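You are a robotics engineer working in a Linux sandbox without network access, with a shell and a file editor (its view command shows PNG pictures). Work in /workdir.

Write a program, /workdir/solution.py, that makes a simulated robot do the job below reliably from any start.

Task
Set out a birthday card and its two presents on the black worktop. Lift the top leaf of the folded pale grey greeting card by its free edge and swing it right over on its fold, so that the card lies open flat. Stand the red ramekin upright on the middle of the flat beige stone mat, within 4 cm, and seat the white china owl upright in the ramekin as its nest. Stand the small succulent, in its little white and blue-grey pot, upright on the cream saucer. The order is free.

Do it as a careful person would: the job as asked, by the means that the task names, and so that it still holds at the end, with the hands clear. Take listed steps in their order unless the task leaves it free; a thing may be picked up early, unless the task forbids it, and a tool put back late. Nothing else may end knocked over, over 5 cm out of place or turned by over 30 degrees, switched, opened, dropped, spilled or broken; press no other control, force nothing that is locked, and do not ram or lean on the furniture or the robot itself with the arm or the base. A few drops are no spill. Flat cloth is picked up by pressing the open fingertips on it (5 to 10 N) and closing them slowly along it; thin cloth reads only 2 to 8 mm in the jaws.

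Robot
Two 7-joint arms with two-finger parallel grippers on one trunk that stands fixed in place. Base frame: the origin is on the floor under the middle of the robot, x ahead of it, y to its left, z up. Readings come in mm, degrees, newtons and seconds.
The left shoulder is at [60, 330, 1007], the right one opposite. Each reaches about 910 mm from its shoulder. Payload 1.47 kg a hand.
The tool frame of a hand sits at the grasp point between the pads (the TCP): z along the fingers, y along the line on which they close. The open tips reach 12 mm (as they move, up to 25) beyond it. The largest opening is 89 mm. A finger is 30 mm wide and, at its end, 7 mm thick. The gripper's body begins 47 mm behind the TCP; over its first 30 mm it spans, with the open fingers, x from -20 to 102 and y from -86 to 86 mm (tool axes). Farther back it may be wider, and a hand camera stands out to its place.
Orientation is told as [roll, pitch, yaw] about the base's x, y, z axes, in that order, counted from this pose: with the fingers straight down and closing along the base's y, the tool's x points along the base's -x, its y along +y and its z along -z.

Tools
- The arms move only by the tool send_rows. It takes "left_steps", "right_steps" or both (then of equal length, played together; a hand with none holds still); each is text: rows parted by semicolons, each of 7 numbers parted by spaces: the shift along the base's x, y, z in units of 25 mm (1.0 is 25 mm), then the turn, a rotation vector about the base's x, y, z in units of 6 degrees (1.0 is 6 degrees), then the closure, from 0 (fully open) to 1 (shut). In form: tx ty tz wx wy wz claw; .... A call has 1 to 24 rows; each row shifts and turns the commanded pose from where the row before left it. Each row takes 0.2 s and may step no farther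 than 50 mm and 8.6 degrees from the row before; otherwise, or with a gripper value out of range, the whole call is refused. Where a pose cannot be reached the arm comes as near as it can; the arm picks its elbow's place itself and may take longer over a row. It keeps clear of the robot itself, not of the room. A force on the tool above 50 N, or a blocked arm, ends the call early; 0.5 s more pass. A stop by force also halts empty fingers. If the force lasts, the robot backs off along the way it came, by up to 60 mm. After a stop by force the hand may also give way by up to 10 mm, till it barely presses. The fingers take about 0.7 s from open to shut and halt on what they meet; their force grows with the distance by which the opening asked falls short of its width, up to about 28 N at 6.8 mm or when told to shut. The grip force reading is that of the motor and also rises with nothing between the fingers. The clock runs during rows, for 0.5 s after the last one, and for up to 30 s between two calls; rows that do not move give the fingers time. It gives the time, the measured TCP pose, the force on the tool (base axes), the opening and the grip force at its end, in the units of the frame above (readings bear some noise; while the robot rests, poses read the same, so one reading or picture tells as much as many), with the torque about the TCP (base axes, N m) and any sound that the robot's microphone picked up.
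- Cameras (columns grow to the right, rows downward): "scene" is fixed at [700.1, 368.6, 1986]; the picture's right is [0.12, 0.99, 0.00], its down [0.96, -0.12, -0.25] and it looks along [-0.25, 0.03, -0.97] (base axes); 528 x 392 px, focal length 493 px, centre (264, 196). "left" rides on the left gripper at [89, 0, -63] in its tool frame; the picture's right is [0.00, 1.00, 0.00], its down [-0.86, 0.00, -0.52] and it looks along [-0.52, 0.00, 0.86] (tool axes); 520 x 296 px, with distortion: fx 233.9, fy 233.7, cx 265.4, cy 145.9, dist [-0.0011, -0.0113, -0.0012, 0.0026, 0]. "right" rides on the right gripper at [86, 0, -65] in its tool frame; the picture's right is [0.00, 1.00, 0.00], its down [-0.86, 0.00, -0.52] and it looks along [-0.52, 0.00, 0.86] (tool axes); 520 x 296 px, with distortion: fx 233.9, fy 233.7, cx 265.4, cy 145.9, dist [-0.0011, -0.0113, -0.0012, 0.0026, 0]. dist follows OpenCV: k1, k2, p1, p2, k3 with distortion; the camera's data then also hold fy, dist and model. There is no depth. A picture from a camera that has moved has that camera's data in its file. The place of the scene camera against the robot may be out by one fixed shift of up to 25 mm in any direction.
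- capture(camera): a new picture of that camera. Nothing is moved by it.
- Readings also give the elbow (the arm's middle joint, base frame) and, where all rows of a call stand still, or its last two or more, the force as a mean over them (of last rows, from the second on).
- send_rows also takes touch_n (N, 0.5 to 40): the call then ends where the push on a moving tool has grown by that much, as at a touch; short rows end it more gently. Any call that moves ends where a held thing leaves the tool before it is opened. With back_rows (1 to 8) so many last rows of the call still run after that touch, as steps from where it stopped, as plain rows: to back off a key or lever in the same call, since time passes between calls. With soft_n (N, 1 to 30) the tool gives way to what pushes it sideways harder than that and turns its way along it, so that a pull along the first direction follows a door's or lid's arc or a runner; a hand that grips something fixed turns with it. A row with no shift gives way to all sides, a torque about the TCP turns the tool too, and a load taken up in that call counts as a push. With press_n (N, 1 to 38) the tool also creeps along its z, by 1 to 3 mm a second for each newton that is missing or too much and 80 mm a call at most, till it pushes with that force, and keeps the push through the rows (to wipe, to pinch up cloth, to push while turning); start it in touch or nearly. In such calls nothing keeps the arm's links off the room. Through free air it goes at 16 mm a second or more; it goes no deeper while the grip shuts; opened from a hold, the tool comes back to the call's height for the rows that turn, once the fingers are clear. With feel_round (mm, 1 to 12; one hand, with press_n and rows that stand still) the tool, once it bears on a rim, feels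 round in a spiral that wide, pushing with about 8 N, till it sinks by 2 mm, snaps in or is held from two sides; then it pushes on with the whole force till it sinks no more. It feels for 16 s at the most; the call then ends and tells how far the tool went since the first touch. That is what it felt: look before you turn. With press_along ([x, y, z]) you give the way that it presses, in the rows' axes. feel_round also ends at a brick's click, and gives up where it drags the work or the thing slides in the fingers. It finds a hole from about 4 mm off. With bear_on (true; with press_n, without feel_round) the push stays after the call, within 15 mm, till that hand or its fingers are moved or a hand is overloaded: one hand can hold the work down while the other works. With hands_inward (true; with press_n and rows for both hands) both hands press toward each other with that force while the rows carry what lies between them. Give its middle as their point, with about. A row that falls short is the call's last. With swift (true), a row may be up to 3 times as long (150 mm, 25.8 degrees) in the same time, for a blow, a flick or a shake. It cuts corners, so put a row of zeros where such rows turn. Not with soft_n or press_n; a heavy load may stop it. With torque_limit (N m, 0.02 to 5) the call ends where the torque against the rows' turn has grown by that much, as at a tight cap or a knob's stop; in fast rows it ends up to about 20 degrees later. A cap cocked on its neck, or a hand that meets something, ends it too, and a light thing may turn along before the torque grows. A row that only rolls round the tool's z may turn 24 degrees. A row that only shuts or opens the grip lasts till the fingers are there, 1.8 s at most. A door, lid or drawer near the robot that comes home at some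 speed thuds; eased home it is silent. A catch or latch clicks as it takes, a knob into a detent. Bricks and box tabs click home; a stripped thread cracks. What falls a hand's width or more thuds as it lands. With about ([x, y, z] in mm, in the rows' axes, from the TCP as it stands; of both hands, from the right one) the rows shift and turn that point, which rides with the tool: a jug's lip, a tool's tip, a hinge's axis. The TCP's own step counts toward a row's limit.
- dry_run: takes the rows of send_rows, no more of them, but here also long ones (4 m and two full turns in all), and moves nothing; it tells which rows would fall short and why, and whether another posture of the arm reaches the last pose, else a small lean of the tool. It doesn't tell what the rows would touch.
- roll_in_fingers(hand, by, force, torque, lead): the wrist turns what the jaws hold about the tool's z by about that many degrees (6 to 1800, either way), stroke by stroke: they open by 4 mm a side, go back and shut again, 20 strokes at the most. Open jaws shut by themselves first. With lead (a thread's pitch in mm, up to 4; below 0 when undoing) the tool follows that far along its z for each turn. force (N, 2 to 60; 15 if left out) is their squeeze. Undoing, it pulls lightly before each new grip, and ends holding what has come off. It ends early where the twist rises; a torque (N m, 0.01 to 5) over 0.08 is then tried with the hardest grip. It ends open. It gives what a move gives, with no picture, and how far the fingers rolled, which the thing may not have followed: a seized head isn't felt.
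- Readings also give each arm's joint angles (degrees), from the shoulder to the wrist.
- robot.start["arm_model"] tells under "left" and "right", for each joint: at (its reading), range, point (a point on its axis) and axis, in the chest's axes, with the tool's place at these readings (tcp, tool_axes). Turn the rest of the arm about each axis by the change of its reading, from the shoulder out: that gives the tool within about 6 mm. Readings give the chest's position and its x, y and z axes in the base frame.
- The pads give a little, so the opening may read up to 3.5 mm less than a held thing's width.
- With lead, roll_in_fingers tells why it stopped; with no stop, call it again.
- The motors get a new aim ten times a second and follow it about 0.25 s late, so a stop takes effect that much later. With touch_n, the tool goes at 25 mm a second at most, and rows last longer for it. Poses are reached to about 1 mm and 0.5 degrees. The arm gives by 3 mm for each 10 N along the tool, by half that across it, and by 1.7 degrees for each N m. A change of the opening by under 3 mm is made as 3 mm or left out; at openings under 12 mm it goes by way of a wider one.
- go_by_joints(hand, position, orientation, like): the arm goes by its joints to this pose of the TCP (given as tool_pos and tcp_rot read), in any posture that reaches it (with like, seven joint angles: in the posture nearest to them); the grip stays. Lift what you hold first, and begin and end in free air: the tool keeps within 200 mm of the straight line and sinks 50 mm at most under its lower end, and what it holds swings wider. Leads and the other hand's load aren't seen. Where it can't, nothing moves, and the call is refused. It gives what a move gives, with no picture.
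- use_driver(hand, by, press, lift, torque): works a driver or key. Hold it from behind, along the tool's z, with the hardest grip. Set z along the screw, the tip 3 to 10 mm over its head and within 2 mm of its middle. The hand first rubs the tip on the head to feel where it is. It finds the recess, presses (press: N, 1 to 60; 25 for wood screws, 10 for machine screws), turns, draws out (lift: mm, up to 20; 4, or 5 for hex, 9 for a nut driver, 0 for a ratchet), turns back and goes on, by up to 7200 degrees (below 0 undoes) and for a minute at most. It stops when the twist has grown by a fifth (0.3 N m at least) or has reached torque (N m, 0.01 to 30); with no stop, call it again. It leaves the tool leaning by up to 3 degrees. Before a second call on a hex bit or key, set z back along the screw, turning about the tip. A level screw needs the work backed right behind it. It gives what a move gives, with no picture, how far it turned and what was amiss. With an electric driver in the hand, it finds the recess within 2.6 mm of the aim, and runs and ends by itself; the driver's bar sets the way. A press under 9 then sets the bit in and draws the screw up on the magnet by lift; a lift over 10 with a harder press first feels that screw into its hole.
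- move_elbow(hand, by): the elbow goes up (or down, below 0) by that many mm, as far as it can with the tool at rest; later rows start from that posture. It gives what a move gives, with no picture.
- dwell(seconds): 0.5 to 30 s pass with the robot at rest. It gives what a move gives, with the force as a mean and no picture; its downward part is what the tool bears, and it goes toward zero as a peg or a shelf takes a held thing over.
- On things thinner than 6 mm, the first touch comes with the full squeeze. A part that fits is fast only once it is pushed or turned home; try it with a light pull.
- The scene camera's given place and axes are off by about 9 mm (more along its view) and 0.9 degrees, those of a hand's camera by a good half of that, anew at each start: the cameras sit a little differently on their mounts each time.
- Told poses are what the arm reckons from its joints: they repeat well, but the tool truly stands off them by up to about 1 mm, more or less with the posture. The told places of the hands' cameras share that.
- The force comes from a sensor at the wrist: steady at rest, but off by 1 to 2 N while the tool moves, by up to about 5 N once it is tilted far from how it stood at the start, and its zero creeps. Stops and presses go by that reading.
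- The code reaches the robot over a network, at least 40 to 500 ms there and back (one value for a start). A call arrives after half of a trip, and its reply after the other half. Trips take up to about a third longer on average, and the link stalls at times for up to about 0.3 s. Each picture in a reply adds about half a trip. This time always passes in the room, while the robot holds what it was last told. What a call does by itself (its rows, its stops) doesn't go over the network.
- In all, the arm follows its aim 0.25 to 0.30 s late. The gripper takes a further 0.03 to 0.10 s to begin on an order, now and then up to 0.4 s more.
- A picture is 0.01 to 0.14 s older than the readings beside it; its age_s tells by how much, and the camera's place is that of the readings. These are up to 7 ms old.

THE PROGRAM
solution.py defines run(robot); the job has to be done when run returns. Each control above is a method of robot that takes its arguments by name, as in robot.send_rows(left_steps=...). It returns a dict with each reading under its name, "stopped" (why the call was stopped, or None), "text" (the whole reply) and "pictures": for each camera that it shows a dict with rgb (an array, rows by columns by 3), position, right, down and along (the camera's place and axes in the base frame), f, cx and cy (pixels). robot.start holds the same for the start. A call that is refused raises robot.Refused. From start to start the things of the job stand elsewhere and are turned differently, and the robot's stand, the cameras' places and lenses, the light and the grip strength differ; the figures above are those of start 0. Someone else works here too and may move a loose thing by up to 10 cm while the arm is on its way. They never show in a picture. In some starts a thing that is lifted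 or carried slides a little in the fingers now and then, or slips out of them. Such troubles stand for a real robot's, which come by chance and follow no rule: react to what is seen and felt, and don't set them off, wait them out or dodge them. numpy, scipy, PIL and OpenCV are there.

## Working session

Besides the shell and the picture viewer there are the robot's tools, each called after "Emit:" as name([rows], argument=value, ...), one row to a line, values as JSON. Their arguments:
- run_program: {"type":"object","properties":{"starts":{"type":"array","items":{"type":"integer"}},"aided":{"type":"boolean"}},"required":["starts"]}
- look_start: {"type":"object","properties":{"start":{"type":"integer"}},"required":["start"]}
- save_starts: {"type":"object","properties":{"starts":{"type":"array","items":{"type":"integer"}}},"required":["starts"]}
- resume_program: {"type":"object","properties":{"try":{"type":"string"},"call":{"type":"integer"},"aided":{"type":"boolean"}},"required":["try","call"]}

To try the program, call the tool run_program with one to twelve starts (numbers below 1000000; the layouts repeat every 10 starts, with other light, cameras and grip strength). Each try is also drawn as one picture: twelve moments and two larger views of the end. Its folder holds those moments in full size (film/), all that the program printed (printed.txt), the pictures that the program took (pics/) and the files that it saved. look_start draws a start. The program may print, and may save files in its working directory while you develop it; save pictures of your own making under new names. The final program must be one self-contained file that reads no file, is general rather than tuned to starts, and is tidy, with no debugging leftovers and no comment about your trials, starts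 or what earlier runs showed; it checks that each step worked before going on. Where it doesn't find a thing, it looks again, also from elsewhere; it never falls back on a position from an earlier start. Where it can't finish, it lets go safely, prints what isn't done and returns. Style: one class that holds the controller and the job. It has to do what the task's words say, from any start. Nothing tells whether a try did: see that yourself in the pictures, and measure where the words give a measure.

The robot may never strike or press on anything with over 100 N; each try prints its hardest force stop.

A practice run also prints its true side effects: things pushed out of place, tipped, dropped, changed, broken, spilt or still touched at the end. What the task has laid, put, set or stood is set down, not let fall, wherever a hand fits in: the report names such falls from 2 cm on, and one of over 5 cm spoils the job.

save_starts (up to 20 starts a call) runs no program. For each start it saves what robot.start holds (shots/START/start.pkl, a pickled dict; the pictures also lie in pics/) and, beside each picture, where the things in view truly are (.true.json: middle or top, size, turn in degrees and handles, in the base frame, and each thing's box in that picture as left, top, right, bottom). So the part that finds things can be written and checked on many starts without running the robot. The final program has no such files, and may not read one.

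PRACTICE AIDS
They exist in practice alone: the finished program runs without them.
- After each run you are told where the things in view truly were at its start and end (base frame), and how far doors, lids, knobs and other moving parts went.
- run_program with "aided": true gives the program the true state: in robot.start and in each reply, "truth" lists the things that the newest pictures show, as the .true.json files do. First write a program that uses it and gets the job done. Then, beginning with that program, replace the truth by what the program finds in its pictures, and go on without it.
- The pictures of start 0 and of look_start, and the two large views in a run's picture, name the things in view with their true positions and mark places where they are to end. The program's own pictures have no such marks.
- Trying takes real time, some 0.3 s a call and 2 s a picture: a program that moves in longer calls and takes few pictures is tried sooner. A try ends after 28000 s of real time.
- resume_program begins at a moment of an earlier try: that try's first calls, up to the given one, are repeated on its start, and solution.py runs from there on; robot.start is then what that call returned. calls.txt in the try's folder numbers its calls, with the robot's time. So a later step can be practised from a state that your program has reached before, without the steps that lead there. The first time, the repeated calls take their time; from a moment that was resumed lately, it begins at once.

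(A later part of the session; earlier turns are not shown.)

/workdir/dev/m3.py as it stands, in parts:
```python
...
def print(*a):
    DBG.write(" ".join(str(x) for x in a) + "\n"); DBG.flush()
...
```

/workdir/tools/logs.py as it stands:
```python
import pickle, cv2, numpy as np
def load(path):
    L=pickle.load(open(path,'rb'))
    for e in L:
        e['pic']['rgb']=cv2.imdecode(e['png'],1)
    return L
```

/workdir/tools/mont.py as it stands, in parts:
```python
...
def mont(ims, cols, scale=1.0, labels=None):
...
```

Emit:
run_program(starts=[33,35,36,37,38,39,41,44,50,52], aided=true)

```text
start 33: the program ran to its end; ended at 221 s after 128 calls; force stops 0; side effects: none; picture: runs/009_start33/film.png
truly, at the start (base frame, mm): greeting card back leaf middle [350.0, 145.0, 951.0], turned to 31.9 degrees (shut 0.0, open 180.0); ramekin middle [326.0, 316.0, 933.0], turned 58.0 degrees; stone plant mat middle [464.0, 651.0, 914.0], turned 103.0 degrees; white china owl middle [631.0, 456.0, 958.0], turned -5.0 degrees; ramekin top [326.0, 316.0, 918.0], turned 58.0 degrees; small succulent middle [522.0, 316.0, 956.0], turned -113.0 degrees; saucer top [627.0, -34.0, 916.0], turned -95.0 degrees; rear left hob knob middle [310.0, -325.0, 862.0], turned to 0.0 degrees (shut 0.0, open -270.0); rear right hob knob middle [310.0, -395.0, 862.0], turned to 0.0 degrees (shut 0.0, open -270.0); front left hob knob middle [310.0, -255.0, 862.0], turned to 0.0 degrees (shut 0.0, open -270.0); front right hob knob middle [310.0, -465.0, 862.0], turned to 0.0 degrees (shut 0.0, open -270.0); scone middle [638.0, -368.0, 985.0]; scone middle [679.0, -396.0, 1024.0]; top left oven knob middle [310.0, -555.0, 862.0], turned to 0.0 degrees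 (shut 0.0, open 270.0); scone middle [693.0, -433.0, 1064.0]; greeting card middle [350.0, 157.0, 910.0], turned 0.0 degrees
truly, at the end (base frame, mm): greeting card back leaf middle [351.0, 9.0, 910.0], turned to 180.0 degrees (shut 0.0, open 180.0); ramekin middle [464.0, 651.0, 941.0], turned 84.0 degrees; stone plant mat middle [464.0, 651.0, 914.0], turned 103.0 degrees; white china owl middle [465.0, 651.0, 974.0], turned 6.0 degrees; small succulent middle [627.0, -35.0, 963.0], turned -142.0 degrees; saucer top [627.0, -34.0, 916.0], turned -95.0 degrees; scone middle [638.0, -368.0, 985.0]; scone middle [679.0, -396.0, 1024.0]; scone middle [693.0, -433.0, 1064.0]; scone middle [678.0, -436.0, 985.0]; grey butter dish cover middle [715.0, -258.0, 1010.0], turned -88.0 degrees; scone middle [718.0, -370.0, 985.0]; rear left hob knob middle [310.0, -325.0, 862.0], turned to 0.0 degrees (shut 0.0, open -270.0); grey butter dish middle [715.0, -258.0, 974.0], turned -88.0 degrees; rear right hob knob middle [310.0, -395.0, 862.0], turned to 0.0 degrees (shut 0.0, open -270.0); thin serving board middle [716.0, -368.0, 959.0], turned -89.0 degrees
truly, parts that move: greeting card back leaf turns from 0 (shut) to 180 (open) degrees: 31.9 at the start, 31.6 to 180 on the way, 180 at the end; rear left hob knob turns from 0 (shut) to -270 (open) degrees: 0 at the start, 0 to 0 on the way, 0 at the end; rear right hob knob turns from 0 (shut) to -270 (open) degrees: 0 at the start, 0 to 0 on the way, 0 at the end; front left hob knob turns from 0 (shut) to -270 (open) degrees: 0 at the start, 0 to 0 on the way, 0 at the end; front right hob knob turns from 0 (shut) to -270 (open) degrees: 0 at the start, 0 to 0 on the way, 0 at the end; top left oven knob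 turns from 0 (shut) to 270 (open) degrees: 0 at the start, 0 to 0 on the way, 0 at the end; left unit top drawer slides from 0 (shut) to 420 (open) mm: 0 at the start, 0 to 0 on the way, 0 at the end; star lamp button slides from 0 (shut) to 4 (open) mm: -0 at the start, -0 to -0 on the way, -0 at the end

start 35: the program ran to its end; ended at 192 s after 137 calls; force stops 0; side effects: none; picture: runs/009_start35/film.png
truly, at the start (base frame, mm): greeting card back leaf middle [400.0, 245.0, 951.0], turned to 31.9 degrees (shut 0.0, open 180.0); ramekin middle [426.0, 489.0, 933.0], turned -63.0 degrees; stone plant mat middle [341.0, 723.0, 914.0], turned 77.0 degrees; white china owl middle [616.0, 523.0, 958.0], turned -104.0 degrees; ramekin top [426.0, 489.0, 918.0], turned -63.0 degrees; small succulent middle [669.0, 416.0, 956.0], turned -179.0 degrees; saucer top [657.0, 211.0, 916.0], turned -172.0 degrees; greeting card middle [400.0, 257.0, 910.0], turned 0.0 degrees; front left hob knob middle [360.0, -155.0, 862.0], turned to 0.0 degrees (shut 0.0, open -270.0); rear left hob knob middle [360.0, -225.0, 862.0], turned to 0.0 degrees (shut 0.0, open -270.0)
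truly, at the end (base frame, mm): greeting card back leaf middle [401.0, 111.0, 910.0], turned to 180.0 degrees (shut 0.0, open 180.0); ramekin middle [342.0, 722.0, 941.0], turned -48.0 degrees; stone plant mat middle [341.0, 723.0, 914.0], turned 77.0 degrees; white china owl middle [343.0, 722.0, 974.0], turned -98.0 degrees; small succulent middle [657.0, 211.0, 963.0], turned 162.0 degrees; scone middle [743.0, -333.0, 1064.0]; scone middle [688.0, -268.0, 985.0]; scone middle [729.0, -296.0, 1024.0]; front right hob knob middle [360.0, -365.0, 862.0], turned to 0.0 degrees (shut 0.0, open -270.0); rear right hob knob middle [360.0, -295.0, 862.0], turned to 0.0 degrees (shut 0.0, open -270.0); scone middle [728.0, -336.0, 985.0]; scone middle [754.0, -374.0, 1024.0]; rear left hob knob middle [360.0, -225.0, 862.0], turned to 0.0 degrees (shut 0.0, open -270.0); top left oven knob middle [360.0, -455.0, 862.0], turned to 0.0 degrees (shut 0.0, open 270.0); scone middle [732.0, -414.0, 985.0]; front left hob knob middle [360.0, -155.0, 862.0], turned to 0.0 degrees (shut 0.0, open -270.0)
truly, parts that move: greeting card back leaf turns from 0 (shut) to 180 (open) degrees: 31.9 at the start, 31.4 to 180 on the way, 180 at the end; front left hob knob turns from 0 (shut) to -270 (open) degrees: 0 at the start, 0 to 0 on the way, 0 at the end; rear left hob knob turns from 0 (shut) to -270 (open) degrees: 0 at the start, 0 to 0 on the way, 0 at the end; rear right hob knob turns from 0 (shut) to -270 (open) degrees: 0 at the start, 0 to 0 on the way, 0 at the end; front right hob knob turns from 0 (shut) to -270 (open) degrees: 0 at the start, 0 to 0 on the way, 0 at the end; top left oven knob turns from 0 (shut) to 270 (open) degrees: 0 at the start, 0 to 0 on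 the way, 0 at the end; left unit top drawer slides from 0 (shut) to 420 (open) mm: 0 at the start, 0 to 0 on the way, 0 at the end; left unit middle drawer slides from 0 (shut) to 420 (open) mm: 0 at the start, 0 to 0 on the way, 0 at the end

start 36: the program ran to its end; ended at 200 s after 140 calls; force stops 0; side effects: saucer was pushed out of place; picture: runs/009_start36/film.png
truly, at the start (base frame, mm): greeting card back leaf middle [450.0, 195.0, 951.0], turned to 31.9 degrees (shut 0.0, open 180.0); ramekin middle [433.0, 464.0, 933.0], turned -164.0 degrees; stone plant mat middle [342.0, 651.0, 914.0], turned -159.0 degrees; white china owl middle [558.0, 452.0, 958.0], turned 159.0 degrees; ramekin top [433.0, 464.0, 918.0], turned -164.0 degrees; small succulent middle [704.0, 395.0, 956.0], turned 90.0 degrees; saucer top [661.0, 237.0, 916.0], turned 34.0 degrees; greeting card middle [450.0, 207.0, 910.0], turned 0.0 degrees; front left hob knob middle [410.0, -205.0, 862.0], turned to 0.0 degrees (shut 0.0, open -270.0); saucer middle [661.0, 237.0, 920.0], turned 34.0 degrees; rear left hob knob middle [410.0, -275.0, 862.0], turned to 0.0 degrees (shut 0.0, open -270.0)
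truly, at the end (base frame, mm): greeting card back leaf middle [454.0, 60.0, 910.0], turned to 180.0 degrees (shut 0.0, open 180.0); ramekin middle [344.0, 652.0, 941.0], turned -160.0 degrees; stone plant mat middle [342.0, 651.0, 914.0], turned -159.0 degrees; white china owl middle [344.0, 653.0, 974.0], turned -175.0 degrees; small succulent middle [705.0, 392.0, 963.0], turned 91.0 degrees; saucer top [704.0, 392.0, 916.0], turned 51.0 degrees; rear right hob knob middle [410.0, -345.0, 862.0], turned to 0.0 degrees (shut 0.0, open -270.0); rear left hob knob middle [410.0, -275.0, 862.0], turned to 0.0 degrees (shut 0.0, open -270.0); front right hob knob middle [410.0, -415.0, 862.0], turned to 0.0 degrees (shut 0.0, open -270.0); front left hob knob middle [410.0, -205.0, 862.0], turned to 0.0 degrees (shut 0.0, open -270.0); scone middle [738.0, -318.0, 985.0]; top left oven knob middle [410.0, -505.0, 862.0], turned to 0.0 degrees (shut 0.0, open 270.0); scone middle [779.0, -346.0, 1024.0]; scone middle [793.0, -383.0, 1064.0]; scone middle [778.0, -386.0, 985.0]; scone middle [804.0, -424.0, 1024.0]
truly, parts that move: greeting card back leaf turns from 0 (shut) to 180 (open) degrees: 31.9 at the start, 31.5 to 180 on the way, 180 at the end; front left hob knob turns from 0 (shut) to -270 (open) degrees: 0 at the start, 0 to 0 on the way, 0 at the end; rear left hob knob turns from 0 (shut) to -270 (open) degrees: 0 at the start, 0 to 0 on the way, 0 at the end; rear right hob knob turns from 0 (shut) to -270 (open) degrees: 0 at the start, 0 to 0 on the way, 0 at the end; front right hob knob turns from 0 (shut) to -270 (open) degrees: 0 at the start, 0 to 0 on the way, 0 at the end; top left oven knob turns from 0 (shut) to 270 (open) degrees: 0 at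 the start, 0 to 0 on the way, 0 at the end; bottom left oven knob turns from 0 (shut) to 270 (open) degrees: 0 at the start, 0 to 0 on the way, 0 at the end; left unit top drawer slides from 0 (shut) to 420 (open) mm: 0 at the start, 0 to 0 on the way, 0 at the end

start 37: the program ran to its end; ended at 183 s after 139 calls; force stops 0; side effects: none; picture: runs/009_start37/film.png
truly, at the start (base frame, mm): greeting card back leaf middle [450.0, 145.0, 951.0], turned to 31.9 degrees (shut 0.0, open 180.0); ramekin middle [474.0, 419.0, 933.0], turned -47.0 degrees; stone plant mat middle [479.0, 677.0, 914.0], turned -150.0 degrees; white china owl middle [633.0, 412.0, 958.0], turned -78.0 degrees; ramekin top [474.0, 419.0, 918.0], turned -47.0 degrees; small succulent middle [720.0, 246.0, 956.0], turned -108.0 degrees; saucer top [643.0, 27.0, 916.0], turned 62.0 degrees; greeting card middle [450.0, 157.0, 910.0], turned 0.0 degrees; two-tone candle jar middle [827.0, 511.0, 965.0], turned -90.0 degrees; saucer middle [643.0, 27.0, 920.0], turned 62.0 degrees
truly, at the end (base frame, mm): greeting card back leaf middle [450.0, 9.0, 910.0], turned to 180.0 degrees (shut 0.0, open 180.0); ramekin middle [480.0, 678.0, 941.0], turned -23.0 degrees; stone plant mat middle [479.0, 677.0, 914.0], turned -150.0 degrees; white china owl middle [481.0, 678.0, 974.0], turned -61.0 degrees; ramekin top [480.0, 678.0, 926.0], turned -23.0 degrees; small succulent middle [643.0, 25.0, 963.0], turned -129.0 degrees; saucer top [643.0, 27.0, 916.0], turned 62.0 degrees; rear left hob knob middle [410.0, -325.0, 862.0], turned to 0.0 degrees (shut 0.0, open -270.0); rear right hob knob middle [410.0, -395.0, 862.0], turned to 0.0 degrees (shut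 0.0, open -270.0); front left hob knob middle [410.0, -255.0, 862.0], turned to 0.0 degrees (shut 0.0, open -270.0); front right hob knob middle [410.0, -465.0, 862.0], turned to 0.0 degrees (shut 0.0, open -270.0); scone middle [738.0, -368.0, 985.0]; scone middle [779.0, -396.0, 1024.0]; top left oven knob middle [410.0, -555.0, 862.0], turned to 0.0 degrees (shut 0.0, open 270.0); scone middle [778.0, -436.0, 985.0]; grey butter dish cover middle [815.0, -258.0, 1010.0], turned -88.0 degrees
truly, parts that move: greeting card back leaf turns from 0 (shut) to 180 (open) degrees: 31.9 at the start, 31.5 to 180 on the way, 180 at the end; rear left hob knob turns from 0 (shut) to -270 (open) degrees: 0 at the start, 0 to 0 on the way, 0 at the end; rear right hob knob turns from 0 (shut) to -270 (open) degrees: 0 at the start, 0 to 0 on the way, 0 at the end; front left hob knob turns from 0 (shut) to -270 (open) degrees: 0 at the start, 0 to 0 on the way, 0 at the end; front right hob knob turns from 0 (shut) to -270 (open) degrees: 0 at the start, 0 to 0 on the way, 0 at the end; top left oven knob turns from 0 (shut) to 270 (open) degrees: 0 at the start, 0 to 0 on the way, 0 at the end; left unit top drawer slides from 0 (shut) to 420 (open) mm: 0 at the start, 0 to 0 on the way, 0 at the end; star lamp button slides from 0 (shut) to 4 (open) mm: -0 at the start, -0 to -0 on the way, -0 at the end

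start 38: the program ran to its end; ended at 218 s after 123 calls; force stops 0; side effects: none; picture: runs/009_start38/film.png
truly, at the start (base frame, mm): greeting card back leaf middle [400.0, 195.0, 951.0], turned to 31.9 degrees (shut 0.0, open 180.0); ramekin middle [365.0, 375.0, 933.0], turned 75.0 degrees; stone plant mat middle [604.0, 716.0, 914.0], turned -110.0 degrees; white china owl middle [673.0, 504.0, 958.0], turned -85.0 degrees; ramekin top [365.0, 375.0, 918.0], turned 75.0 degrees; small succulent middle [568.0, 341.0, 956.0], turned 21.0 degrees; saucer top [675.0, 107.0, 916.0], turned 39.0 degrees; greeting card middle [400.0, 207.0, 910.0], turned 0.0 degrees; front left hob knob middle [360.0, -205.0, 862.0], turned to 0.0 degrees (shut 0.0, open -270.0); saucer middle [675.0, 107.0, 920.0], turned 39.0 degrees; rear left hob knob middle [360.0, -275.0, 862.0], turned to 0.0 degrees (shut 0.0, open -270.0)
truly, at the end (base frame, mm): greeting card back leaf middle [401.0, 60.0, 910.0], turned to 180.0 degrees (shut 0.0, open 180.0); ramekin middle [605.0, 715.0, 941.0], turned 66.0 degrees; stone plant mat middle [604.0, 716.0, 914.0], turned -110.0 degrees; white china owl middle [605.0, 716.0, 974.0], turned -75.0 degrees; small succulent middle [675.0, 106.0, 963.0], turned 0.0 degrees; scone middle [688.0, -318.0, 985.0]; scone middle [743.0, -383.0, 1064.0]; scone middle [729.0, -346.0, 1024.0]; rear right hob knob middle [360.0, -345.0, 862.0], turned to 0.0 degrees (shut 0.0, open -270.0); rear left hob knob middle [360.0, -275.0, 862.0], turned to 0.0 degrees (shut 0.0, open -270.0); front right hob knob middle [360.0, -415.0, 862.0], turned to 0.0 degrees (shut 0.0, open -270.0); scone middle [728.0, -386.0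, 985.0]; front left hob knob middle [360.0, -205.0, 862.0], turned to 0.0 degrees (shut 0.0, open -270.0); scone middle [754.0, -424.0, 1024.0]; scone middle [732.0, -465.0, 985.0]; top left oven knob middle [360.0, -505.0, 862.0], turned to 0.0 degrees (shut 0.0, open 270.0)
truly, parts that move: greeting card back leaf turns from 0 (shut) to 180 (open) degrees: 31.9 at the start, 31.9 to 180 on the way, 180 at the end; front left hob knob turns from 0 (shut) to -270 (open) degrees: 0 at the start, 0 to 0 on the way, 0 at the end; rear left hob knob turns from 0 (shut) to -270 (open) degrees: 0 at the start, 0 to 0 on the way, 0 at the end; rear right hob knob turns from 0 (shut) to -270 (open) degrees: 0 at the start, 0 to 0 on the way, 0 at the end; front right hob knob turns from 0 (shut) to -270 (open) degrees: 0 at the start, 0 to 0 on the way, 0 at the end; left unit top drawer slides from 0 (shut) to 420 (open) mm: 0 at the start, 0 to 0 on the way, 0 at the end; star lamp button slides from 0 (shut) to 4 (open) mm: -0 at the start, -0 to -0 on the way, -0 at the end; left unit middle drawer slides from 0 (shut) to 420 (open) mm: 0 at the start, 0 to 0 on the way, 0 at the end

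start 39: the program ran to its end; ended at 199 s after 138 calls; force stops 0; side effects: none; picture: runs/009_start39/film.png
truly, at the start (base frame, mm): greeting card back leaf middle [400.0, 195.0, 951.0], turned to 31.9 degrees (shut 0.0, open 180.0); ramekin middle [355.0, 439.0, 933.0], turned -84.0 degrees; stone plant mat middle [294.0, 657.0, 914.0], turned -134.0 degrees; white china owl middle [613.0, 461.0, 958.0], turned 170.0 degrees; ramekin top [355.0, 439.0, 918.0], turned -84.0 degrees; small succulent middle [572.0, 194.0, 956.0], turned -89.0 degrees; saucer top [533.0, 12.0, 916.0], turned -98.0 degrees; saucer middle [533.0, 12.0, 920.0], turned -98.0 degrees; greeting card middle [400.0, 207.0, 910.0], turned 0.0 degrees; front left hob knob middle [360.0, -205.0, 862.0], turned to 0.0 degrees (shut 0.0, open -270.0); two-tone candle jar middle [777.0, 561.0, 965.0], turned -90.0 degrees
truly, at the end (base frame, mm): greeting card back leaf middle [393.0, 58.0, 910.0], turned to 180.0 degrees (shut 0.0, open 180.0); ramekin middle [295.0, 658.0, 941.0], turned -65.0 degrees; stone plant mat middle [294.0, 657.0, 914.0], turned -134.0 degrees; white china owl middle [295.0, 658.0, 974.0], turned -178.0 degrees; small succulent middle [534.0, 12.0, 963.0], turned -108.0 degrees; saucer top [533.0, 12.0, 916.0], turned -98.0 degrees; scone middle [688.0, -318.0, 985.0]; scone middle [743.0, -383.0, 1064.0]; scone middle [729.0, -346.0, 1024.0]; rear right hob knob middle [360.0, -345.0, 862.0], turned to 0.0 degrees (shut 0.0, open -270.0); rear left hob knob middle [360.0, -275.0, 862.0], turned to 0.0 degrees (shut 0.0, open -270.0); front right hob knob middle [360.0, -415.0, 862.0], turned to 0.0 degrees (shut 0.0, open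 -270.0); scone middle [728.0, -386.0, 985.0]; front left hob knob middle [360.0, -205.0, 862.0], turned to 0.0 degrees (shut 0.0, open -270.0); scone middle [754.0, -424.0, 1024.0]; scone middle [732.0, -465.0, 985.0]
truly, parts that move: greeting card back leaf turns from 0 (shut) to 180 (open) degrees: 31.9 at the start, 31.5 to 180 on the way, 180 at the end; front left hob knob turns from 0 (shut) to -270 (open) degrees: 0 at the start, 0 to 0 on the way, 0 at the end; rear right hob knob turns from 0 (shut) to -270 (open) degrees: 0 at the start, 0 to 0 on the way, 0 at the end; rear left hob knob turns from 0 (shut) to -270 (open) degrees: 0 at the start, 0 to 0 on the way, 0 at the end; front right hob knob turns from 0 (shut) to -270 (open) degrees: 0 at the start, 0 to 0 on the way, 0 at the end; top left oven knob turns from 0 (shut) to 270 (open) degrees: 0 at the start, 0 to 0 on the way, 0 at the end; left unit top drawer slides from 0 (shut) to 420 (open) mm: 0 at the start, 0 to 0 on the way, 0 at the end; star lamp button slides from 0 (shut) to 4 (open) mm: -0 at the start, -0 to -0 on the way, -0 at the end

start 41: the program ran to its end; ended at 215 s after 128 calls; force stops 0; side effects: none; picture: runs/009_start41/film.png
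truly, at the start (base frame, mm): greeting card back leaf middle [400.0, 145.0, 951.0], turned to 31.9 degrees (shut 0.0, open 180.0); ramekin middle [398.0, 358.0, 933.0], turned 103.0 degrees; stone plant mat middle [532.0, 660.0, 914.0], turned -159.0 degrees; white china owl middle [533.0, 457.0, 958.0], turned -88.0 degrees; ramekin top [398.0, 358.0, 918.0], turned 103.0 degrees; small succulent middle [544.0, 308.0, 956.0], turned -143.0 degrees; saucer top [617.0, -29.0, 916.0], turned 58.0 degrees; greeting card middle [400.0, 157.0, 910.0], turned 0.0 degrees; saucer middle [617.0, -29.0, 920.0], turned 58.0 degrees; front left hob knob middle [360.0, -255.0, 862.0], turned to 0.0 degrees (shut 0.0, open -270.0)
truly, at the end (base frame, mm): greeting card back leaf middle [400.0, 8.0, 910.0], turned to 180.0 degrees (shut 0.0, open 180.0); ramekin middle [534.0, 658.0, 941.0], turned 123.0 degrees; stone plant mat middle [532.0, 660.0, 914.0], turned -159.0 degrees; white china owl middle [535.0, 657.0, 974.0], turned -78.0 degrees; ramekin top [534.0, 658.0, 926.0], turned 123.0 degrees; small succulent middle [617.0, -29.0, 963.0], turned -173.0 degrees; saucer top [617.0, -29.0, 916.0], turned 58.0 degrees; scone middle [688.0, -368.0, 985.0]; scone middle [729.0, -396.0, 1024.0]; rear left hob knob middle [360.0, -325.0, 862.0], turned to 0.0 degrees (shut 0.0, open -270.0); scone middle [743.0, -433.0, 1064.0]; rear right hob knob middle [360.0, -395.0, 862.0], turned to 0.0 degrees (shut 0.0, open -270.0); front left hob knob middle [360.0, -255.0, 862.0], turned to 0.0 degrees (shut 0.0, open -270.0); front right hob knob middle [360.0, -465.0, 862.0], turned to 0.0 degrees (shut 0.0, open -270.0); scone middle [728.0, -436.0, 985.0]; grey butter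 dish cover middle [765.0, -258.0, 1010.0], turned -88.0 degrees
truly, parts that move: greeting card back leaf turns from 0 (shut) to 180 (open) degrees: 31.9 at the start, 31.6 to 180 on the way, 180 at the end; front left hob knob turns from 0 (shut) to -270 (open) degrees: 0 at the start, 0 to 0 on the way, 0 at the end; rear left hob knob turns from 0 (shut) to -270 (open) degrees: 0 at the start, 0 to 0 on the way, 0 at the end; rear right hob knob turns from 0 (shut) to -270 (open) degrees: 0 at the start, 0 to 0 on the way, 0 at the end; front right hob knob turns from 0 (shut) to -270 (open) degrees: 0 at the start, 0 to 0 on the way, 0 at the end; left unit top drawer slides from 0 (shut) to 420 (open) mm: 0 at the start, 0 to 0 on the way, 0 at the end; star lamp button slides from 0 (shut) to 4 (open) mm: -0 at the start, -0 to -0 on the way, -0 at the end; left unit middle drawer slides from 0 (shut) to 420 (open) mm: 0 at the start, 0 to 0 on the way, 0 at the end

start 44: the program ran to its end; ended at 223 s after 128 calls; force stops 0; side effects: none; picture: runs/009_start44/film.png
truly, at the start (base frame, mm): greeting card back leaf middle [400.0, 195.0, 951.0], turned to 31.9 degrees (shut 0.0, open 180.0); ramekin middle [454.0, 468.0, 933.0], turned 129.0 degrees; stone plant mat middle [570.0, 798.0, 914.0], turned 15.0 degrees; white china owl middle [644.0, 514.0, 958.0], turned 93.0 degrees; ramekin top [454.0, 468.0, 918.0], turned 129.0 degrees; small succulent middle [537.0, 212.0, 956.0], turned -53.0 degrees; saucer top [525.0, 13.0, 916.0], turned -11.0 degrees; greeting card middle [400.0, 207.0, 910.0], turned 0.0 degrees; saucer middle [525.0, 13.0, 920.0], turned -11.0 degrees; front left hob knob middle [360.0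, -205.0, 862.0], turned to 0.0 degrees (shut 0.0, open -270.0); rear left hob knob middle [360.0, -275.0, 862.0], turned to 0.0 degrees (shut 0.0, open -270.0)
truly, at the end (base frame, mm): greeting card back leaf middle [382.0, 57.0, 910.0], turned to 180.0 degrees (shut 0.0, open 180.0); ramekin middle [571.0, 798.0, 941.0], turned 127.0 degrees; stone plant mat middle [570.0, 798.0, 914.0], turned 15.0 degrees; white china owl middle [572.0, 798.0, 974.0], turned 103.0 degrees; small succulent middle [525.0, 13.0, 963.0], turned -73.0 degrees; saucer top [525.0, 13.0, 916.0], turned -11.0 degrees; scone middle [688.0, -318.0, 985.0]; scone middle [743.0, -383.0, 1064.0]; scone middle [729.0, -346.0, 1024.0]; rear right hob knob middle [360.0, -345.0, 862.0], turned to 0.0 degrees (shut 0.0, open -270.0); rear left hob knob middle [360.0, -275.0, 862.0], turned to 0.0 degrees (shut 0.0, open -270.0); front right hob knob middle [360.0, -415.0, 862.0], turned to 0.0 degrees (shut 0.0, open -270.0); scone middle [728.0, -386.0, 985.0]; front left hob knob middle [360.0, -205.0, 862.0], turned to 0.0 degrees (shut 0.0, open -270.0); scone middle [754.0, -424.0, 1024.0]; top left oven knob middle [360.0, -505.0, 862.0], turned to 0.0 degrees (shut 0.0, open 270.0)
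truly, parts that move: greeting card back leaf turns from 0 (shut) to 180 (open) degrees: 31.9 at the start, 31.9 to 180 on the way, 180 at the end; front left hob knob turns from 0 (shut) to -270 (open) degrees: 0 at the start, 0 to 0 on the way, 0 at the end; rear left hob knob turns from 0 (shut) to -270 (open) degrees: 0 at the start, 0 to 0 on the way, 0 at the end; rear right hob knob turns from 0 (shut) to -270 (open) degrees: 0 at the start, 0 to 0 on the way, 0 at the end; front right hob knob turns from 0 (shut) to -270 (open) degrees: 0 at the start, 0 to 0 on the way, 0 at the end; top left oven knob turns from 0 (shut) to 270 (open) degrees: 0 at the start, 0 to 0 on the way, 0 at the end; left unit top drawer slides from 0 (shut) to 420 (open) mm: 0 at the start, 0 to 0 on the way, 0 at the end; left unit middle drawer slides from 0 (shut) to 420 (open) mm: 0 at the start, 0 to 0 on the way, 0 at the end

start 50: the program ran to its end; ended at 206 s after 123 calls; force stops 0; side effects: none; picture: runs/009_start50/film.png
truly, at the start (base frame, mm): greeting card back leaf middle [400.0, 195.0, 951.0], turned to 31.9 degrees (shut 0.0, open 180.0); ramekin middle [405.0, 435.0, 933.0], turned 44.0 degrees; stone plant mat middle [540.0, 748.0, 914.0], turned 1.0 degrees; white china owl middle [672.0, 416.0, 958.0], turned -82.0 degrees; ramekin top [405.0, 435.0, 918.0], turned 44.0 degrees; small succulent middle [560.0, 390.0, 956.0], turned -124.0 degrees; saucer top [682.0, 184.0, 916.0], turned 166.0 degrees; greeting card middle [400.0, 207.0, 910.0], turned 0.0 degrees; front left hob knob middle [360.0, -205.0, 862.0], turned to 0.0 degrees (shut 0.0, open -270.0); rear left hob knob middle [360.0, -275.0, 862.0], turned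 to 0.0 degrees (shut 0.0, open -270.0)
truly, at the end (base frame, mm): greeting card back leaf middle [398.0, 60.0, 910.0], turned to 180.0 degrees (shut 0.0, open 180.0); ramekin middle [542.0, 747.0, 941.0], turned 52.0 degrees; stone plant mat middle [540.0, 748.0, 914.0], turned 1.0 degrees; white china owl middle [542.0, 746.0, 974.0], turned -64.0 degrees; small succulent middle [682.0, 183.0, 963.0], turned -143.0 degrees; scone middle [688.0, -318.0, 985.0]; scone middle [743.0, -383.0, 1064.0]; scone middle [729.0, -346.0, 1024.0]; rear right hob knob middle [360.0, -345.0, 862.0], turned to 0.0 degrees (shut 0.0, open -270.0); rear left hob knob middle [360.0, -275.0, 862.0], turned to 0.0 degrees (shut 0.0, open -270.0); front right hob knob middle [360.0, -415.0, 862.0], turned to 0.0 degrees (shut 0.0, open -270.0); scone middle [728.0, -386.0, 985.0]; front left hob knob middle [360.0, -205.0, 862.0], turned to 0.0 degrees (shut 0.0, open -270.0); scone middle [754.0, -424.0, 1024.0]; top left oven knob middle [360.0, -505.0, 862.0], turned to 0.0 degrees (shut 0.0, open 270.0); scone middle [768.0, -320.0, 985.0]
truly, parts that move: greeting card back leaf turns from 0 (shut) to 180 (open) degrees: 31.9 at the start, 31.6 to 180 on the way, 180 at the end; front left hob knob turns from 0 (shut) to -270 (open) degrees: 0 at the start, 0 to 0 on the way, 0 at the end; rear left hob knob turns from 0 (shut) to -270 (open) degrees: 0 at the start, 0 to 0 on the way, 0 at the end; rear right hob knob turns from 0 (shut) to -270 (open) degrees: 0 at the start, 0 to 0 on the way, 0 at the end; front right hob knob turns from 0 (shut) to -270 (open) degrees: 0 at the start, 0 to 0 on the way, 0 at the end; top left oven knob turns from 0 (shut) to 270 (open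) degrees: 0 at the start, 0 to 0 on the way, 0 at the end; left unit top drawer slides from 0 (shut) to 420 (open) mm: 0 at the start, 0 to 0 on the way, 0 at the end; star lamp button slides from 0 (shut) to 4 (open) mm: -0 at the start, -0 to -0 on the way, -0 at the end

start 52: the program ran to its end; ended at 183 s after 133 calls; force stops 0; side effects: none; picture: runs/009_start52/film.png
truly, at the start (base frame, mm): greeting card back leaf middle [400.0, 145.0, 951.0], turned to 31.9 degrees (shut 0.0, open 180.0); ramekin middle [476.0, 407.0, 933.0], turned -150.0 degrees; stone plant mat middle [552.0, 748.0, 914.0], turned 148.0 degrees; white china owl middle [613.0, 456.0, 958.0], turned -79.0 degrees; ramekin top [476.0, 407.0, 918.0], turned -150.0 degrees; small succulent middle [636.0, 343.0, 956.0], turned -138.0 degrees; saucer top [649.0, 63.0, 916.0], turned 18.0 degrees; greeting card middle [400.0, 157.0, 910.0], turned 0.0 degrees; saucer middle [649.0, 63.0, 920.0], turned 18.0 degrees; front left hob knob middle [360.0, -255.0, 862.0], turned to 0.0 degrees (shut 0.0, open -270.0); left unit top drawer middle [555.0, 193.0, 764.0], slid to 0.0 (shut 0.0, open 420.0); rear left hob knob middle [360.0, -325.0, 862.0], turned to 0.0 degrees (shut 0.0, open -270.0)
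truly, at the end (base frame, mm): greeting card back leaf middle [402.0, 10.0, 910.0], turned to 180.0 degrees (shut 0.0, open 180.0); ramekin middle [553.0, 749.0, 941.0], turned -138.0 degrees; stone plant mat middle [552.0, 748.0, 914.0], turned 148.0 degrees; white china owl middle [553.0, 749.0, 974.0], turned -63.0 degrees; small succulent middle [650.0, 63.0, 963.0], turned -166.0 degrees; scone middle [688.0, -368.0, 985.0]; scone middle [729.0, -396.0, 1024.0]; rear left hob knob middle [360.0, -325.0, 862.0], turned to 0.0 degrees (shut 0.0, open -270.0); scone middle [743.0, -433.0, 1064.0]; rear right hob knob middle [360.0, -395.0, 862.0], turned to 0.0 degrees (shut 0.0, open -270.0); front left hob knob middle [360.0, -255.0, 862.0], turned to 0.0 degrees (shut 0.0, open -270.0); front right hob knob middle [360.0, -465.0, 862.0], turned to 0.0 degrees (shut 0.0, open -270.0); scone middle [728.0, -436.0, 985.0]; grey butter dish cover middle [765.0, -258.0, 1010.0], turned -88.0 degrees; scone middle [768.0, -370.0, 985.0]; grey butter dish middle [765.0, -258.0, 974.0], turned -88.0 degrees
truly, parts that move: greeting card back leaf turns from 0 (shut) to 180 (open) degrees: 31.9 at the start, 31.9 to 180 on the way, 180 at the end; front left hob knob turns from 0 (shut) to -270 (open) degrees: 0 at the start, 0 to 0 on the way, 0 at the end; left unit top drawer slides from 0 (shut) to 420 (open) mm: 0 at the start, 0 to 0 on the way, 0 at the end; rear left hob knob turns from 0 (shut) to -270 (open) degrees: 0 at the start, 0 to 0 on the way, 0 at the end; rear right hob knob turns from 0 (shut) to -270 (open) degrees: 0 at the start, 0 to 0 on the way, 0 at the end; front right hob knob turns from 0 (shut) to -270 (open) degrees: 0 at the start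, 0 to 0 on the way, 0 at the end; star lamp button slides from 0 (shut) to 4 (open) mm: -0 at the start, -0 to -0 on the way, -0 at the end
```

```bash
cd /workdir && for d in runs/009_*; do echo == $d; grep '!!' $d/dbg.txt | cut -c1-190; python3 - $d <<'E'
import sys,re
prev=None
for l in open(sys.argv[1]+'/dbg.txt'):
    m=re.match(r'\s+(\w+) (\w+) in hand \[(.*?)\] tilt (\d+) foot (\S+) w (\S+) F \[(.*?)\] t (\S+)',l)
    if m:
        v=[float(x) for x in m[3].split()]
        if m[1] in('carry','trim','set') and prev and (abs(v[2]-prev[2])>3 or int(m[4])>6): print('   slide',m[1],m[2],round(v[2]-prev[2],1),'tilt',m[4],'foot',m[5],'w',m[6],'F',m[7],'t',m[8])
        prev=v
E
done; grep -v "^!!" runs/009_start36/dbg.txt | sed -n '/grasp succ/,/ a leaf/p' | cut -c1-130 | head -40
```

```text
== runs/009_start33
== runs/009_start35
!! MOVED ramekin [426.0, 489.0, 933.0] -63.0 -> [416.0, 395.0, 933.0] -61.0 t 33.7 tcp [425.1, 449.9, 980.0]
!! TROUBLE ramekin touched on the way down
== runs/009_start36
!! MOVED owl [558.0, 452.0, 958.0] 159.0 -> [542.0, 408.0, 958.0] 168.0 t 16.1 tcp [487.2, 480.4, 1060.1]
!! MOVED owl [542.0, 408.0, 958.0] 168.0 -> [537.0, 394.0, 958.0] 168.0 t 16.1 tcp [487.2, 480.4, 1060.1]
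!! MOVED owl [537.0, 394.0, 958.0] 168.0 -> [532.0, 378.0, 958.0] 168.0 t 19.8 tcp [384.2, 493.7, 1059.4]
!! TROUBLE succulent slid
!! MOVED saucer [660.0, 235.0, 920.0] 34.0 -> [700.0, 332.0, 916.0] 45.0 t 104.1 tcp [701.4, 337.2, 1001.2]
!! MOVED saucer [700.0, 332.0, 920.0] 45.0 -> [704.0, 390.0, 916.0] 51.0 t 106.1 tcp [703.6, 394.0, 998.5]
!! SHORT left 6.0 0.8 [703.6 394.  998.5] [-22.2, 28.8, 20.5, 77.4, -5.5, 66.1, 157.8] [237.9, 383.1, 1240.0]
   slide carry succulent 29.0 tilt 1 foot 916.0 w 78.0 F -0.3, 0.1, -2.7 t 100.2
== runs/009_start37
!! MOVED ramekin [474.0, 419.0, 933.0] -47.0 -> [487.0, 329.0, 933.0] -48.0 t 33.6 tcp [465.3, 380.4, 979.9]
!! TROUBLE ramekin touched on the way down
== runs/009_start38
== runs/009_start39
!! MOVED ramekin [355.0, 439.0, 933.0] -84.0 -> [408.0, 370.0, 933.0] -83.0 t 32.7 tcp [351.8, 399.9, 979.7]
!! TROUBLE ramekin touched on the way down
== runs/009_start41
== runs/009_start44
== runs/009_start50
== runs/009_start52
!! MOVED owl [613.0, 456.0, 958.0] -79.0 -> [588.0, 433.0, 958.0] -79.0 t 15.2 tcp [531.4, 415.4, 1059.4]
!! MOVED owl [588.0, 433.0, 958.0] -79.0 -> [574.0, 420.0, 958.0] -78.0 t 15.2 tcp [531.4, 415.4, 1059.4]
   slide carry ramekin 5.3 tilt 5 foot 981.0 w 8.3 F 0.0, 0.1, -2.3 t 37.2
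   slide carry succulent 6.9 tilt 0 foot 933.0 w 77.2 F 0.2, 0.3, -3.3 t 104.7
grasp succulent [  7.8  10.    0.  -19.2 -33.8]
   grip succulent in hand [ 0.7 -0.   5.6] tilt 0 foot 910.0 w 78.0 F [-0.3, 0.1, 0.4] t 93.1 j3 19.3
route succulent 13 max height 38.0
   carry succulent in hand [0.6 0.1 6.6] tilt 0 foot 940.0 w 78.0 F [-0.2, 0.5, -3.2] t 94.4 j3 18.9
   carry succulent in hand [0.7 0.3 6.3] tilt 0 foot 948.0 w 78.0 F [-0.2, 0.2, -3.0] t 97.5 j3 23.1
   carry succulent in hand [ 6.  -0.2 35.3] tilt 1 foot 916.0 w 78.0 F [-0.3, 0.1, -2.7] t 100.2 j3 26.0
   back succulent in hand [ 5.8  0.1 35.7] tilt 1 foot 918.0 w 78.0 F [-0.6, -0.1, -2.8] t 104.1 j3 23.2
   back succulent in hand [ 6.   0.4 35. ] tilt 0 foot 916.0 w 78.0 F [-2.0, -2.6, 6.4] t 106.1 j3 20.5
   down succulent in hand [ 6.1  0.5 35.1] tilt 0 foot 916.0 w 78.0 F [-0.5, -0.7, 0.9] t 107.6 j3 20.2
   after succulent in hand [  5.1   0.9 106.2] tilt 0 foot 916.0 w 88.4 F [-0.2, -0.1, -0.3] t 110.0 j3 19.4
grasp succulent [  6.4  10.    0.  -19.1 -19.5]
   grip succulent in hand [ 0.5 -0.5  5.5] tilt 0 foot 916.0 w 78.0 F [-1.0, -0.3, 0.0] t 119.9 j3 19.5
route succulent 2 max height 38.0
   carry succulent in hand [0.9 0.4 5.7] tilt 1 foot 947.0 w 78.0 F [-0.4, -0.2, -3.2] t 121.4 j3 19.2
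   carry succulent in hand [ 1.3 -0.1  6.1] tilt 0 foot 949.0 w 78.0 F [-0.6, 0.2, -3.2] t 122.6 j3 19.2
   set succulent in hand [0.9 0.4 5.5] tilt 0 foot 916.0 w 78.0 F [-0.5, 0.3, -1.8] t 125.9 j3 18.5
   placed succulent in hand [  0.8   0.7 106.5] tilt 0 foot 916.0 w 88.7 F [-0.2, 0.7, 0.5] t 129.5 j3 17.7
   a leaf 31.9 [450.0, 133.0, 911.0] [450.0, 207.0, 910.0] hd 0.0 w 88.7 88.7 t 132.9
```

```bash
cd /workdir && python3 -c "
import sys,glob; sys.path.insert(0,'tools')
from logs import *; from mont import mont
np.set_printoptions(suppress=True,precision=3)
ims=[];lab=[]
for d in sorted(glob.glob('runs/009_*')):
    L=load(d+'/log.pkl'); p=[e for e in L if e['cam']=='left'][0]['pic']
    print(d,len(L),p['f'],p['fy'],p['cx'],p['cy'],p['dist'],p['rgb'].shape)
    S=[e for e in L if e['tag']=='survey']
    ims+=[e['pic']['rgb'][...,::-1].copy() for e in S]; lab+=[d[-2:]]*3
cv2.imwrite('view/a.png',mont(ims,6,0.55,lab))
"
```

```text
runs/009_start33 53 233.9 233.7 265.4 145.9 [-0.001 -0.011 -0.001  0.003  0.   ] (296, 520, 3)
runs/009_start35 57 233.9 233.7 265.4 145.9 [-0.001 -0.011 -0.001  0.003  0.   ] (296, 520, 3)
runs/009_start36 58 233.9 233.7 265.4 145.9 [-0.001 -0.011 -0.001  0.003  0.   ] (296, 520, 3)
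runs/009_start37 58 233.9 233.7 265.4 145.9 [-0.001 -0.011 -0.001  0.003  0.   ] (296, 520, 3)
runs/009_start38 51 233.9 233.7 265.4 145.9 [-0.001 -0.011 -0.001  0.003  0.   ] (296, 520, 3)
runs/009_start39 57 233.9 233.7 265.4 145.9 [-0.001 -0.011 -0.001  0.003  0.   ] (296, 520, 3)
runs/009_start41 53 233.9 233.7 265.4 145.9 [-0.001 -0.011 -0.001  0.003  0.   ] (296, 520, 3)
runs/009_start44 53 233.9 233.7 265.4 145.9 [-0.001 -0.011 -0.001  0.003  0.   ] (296, 520, 3)
runs/009_start50 51 233.9 233.7 265.4 145.9 [-0.001 -0.011 -0.001  0.003  0.   ] (296, 520, 3)
runs/009_start52 56 233.9 233.7 265.4 145.9 [-0.001 -0.011 -0.001  0.003  0.   ] (296, 520, 3)
```

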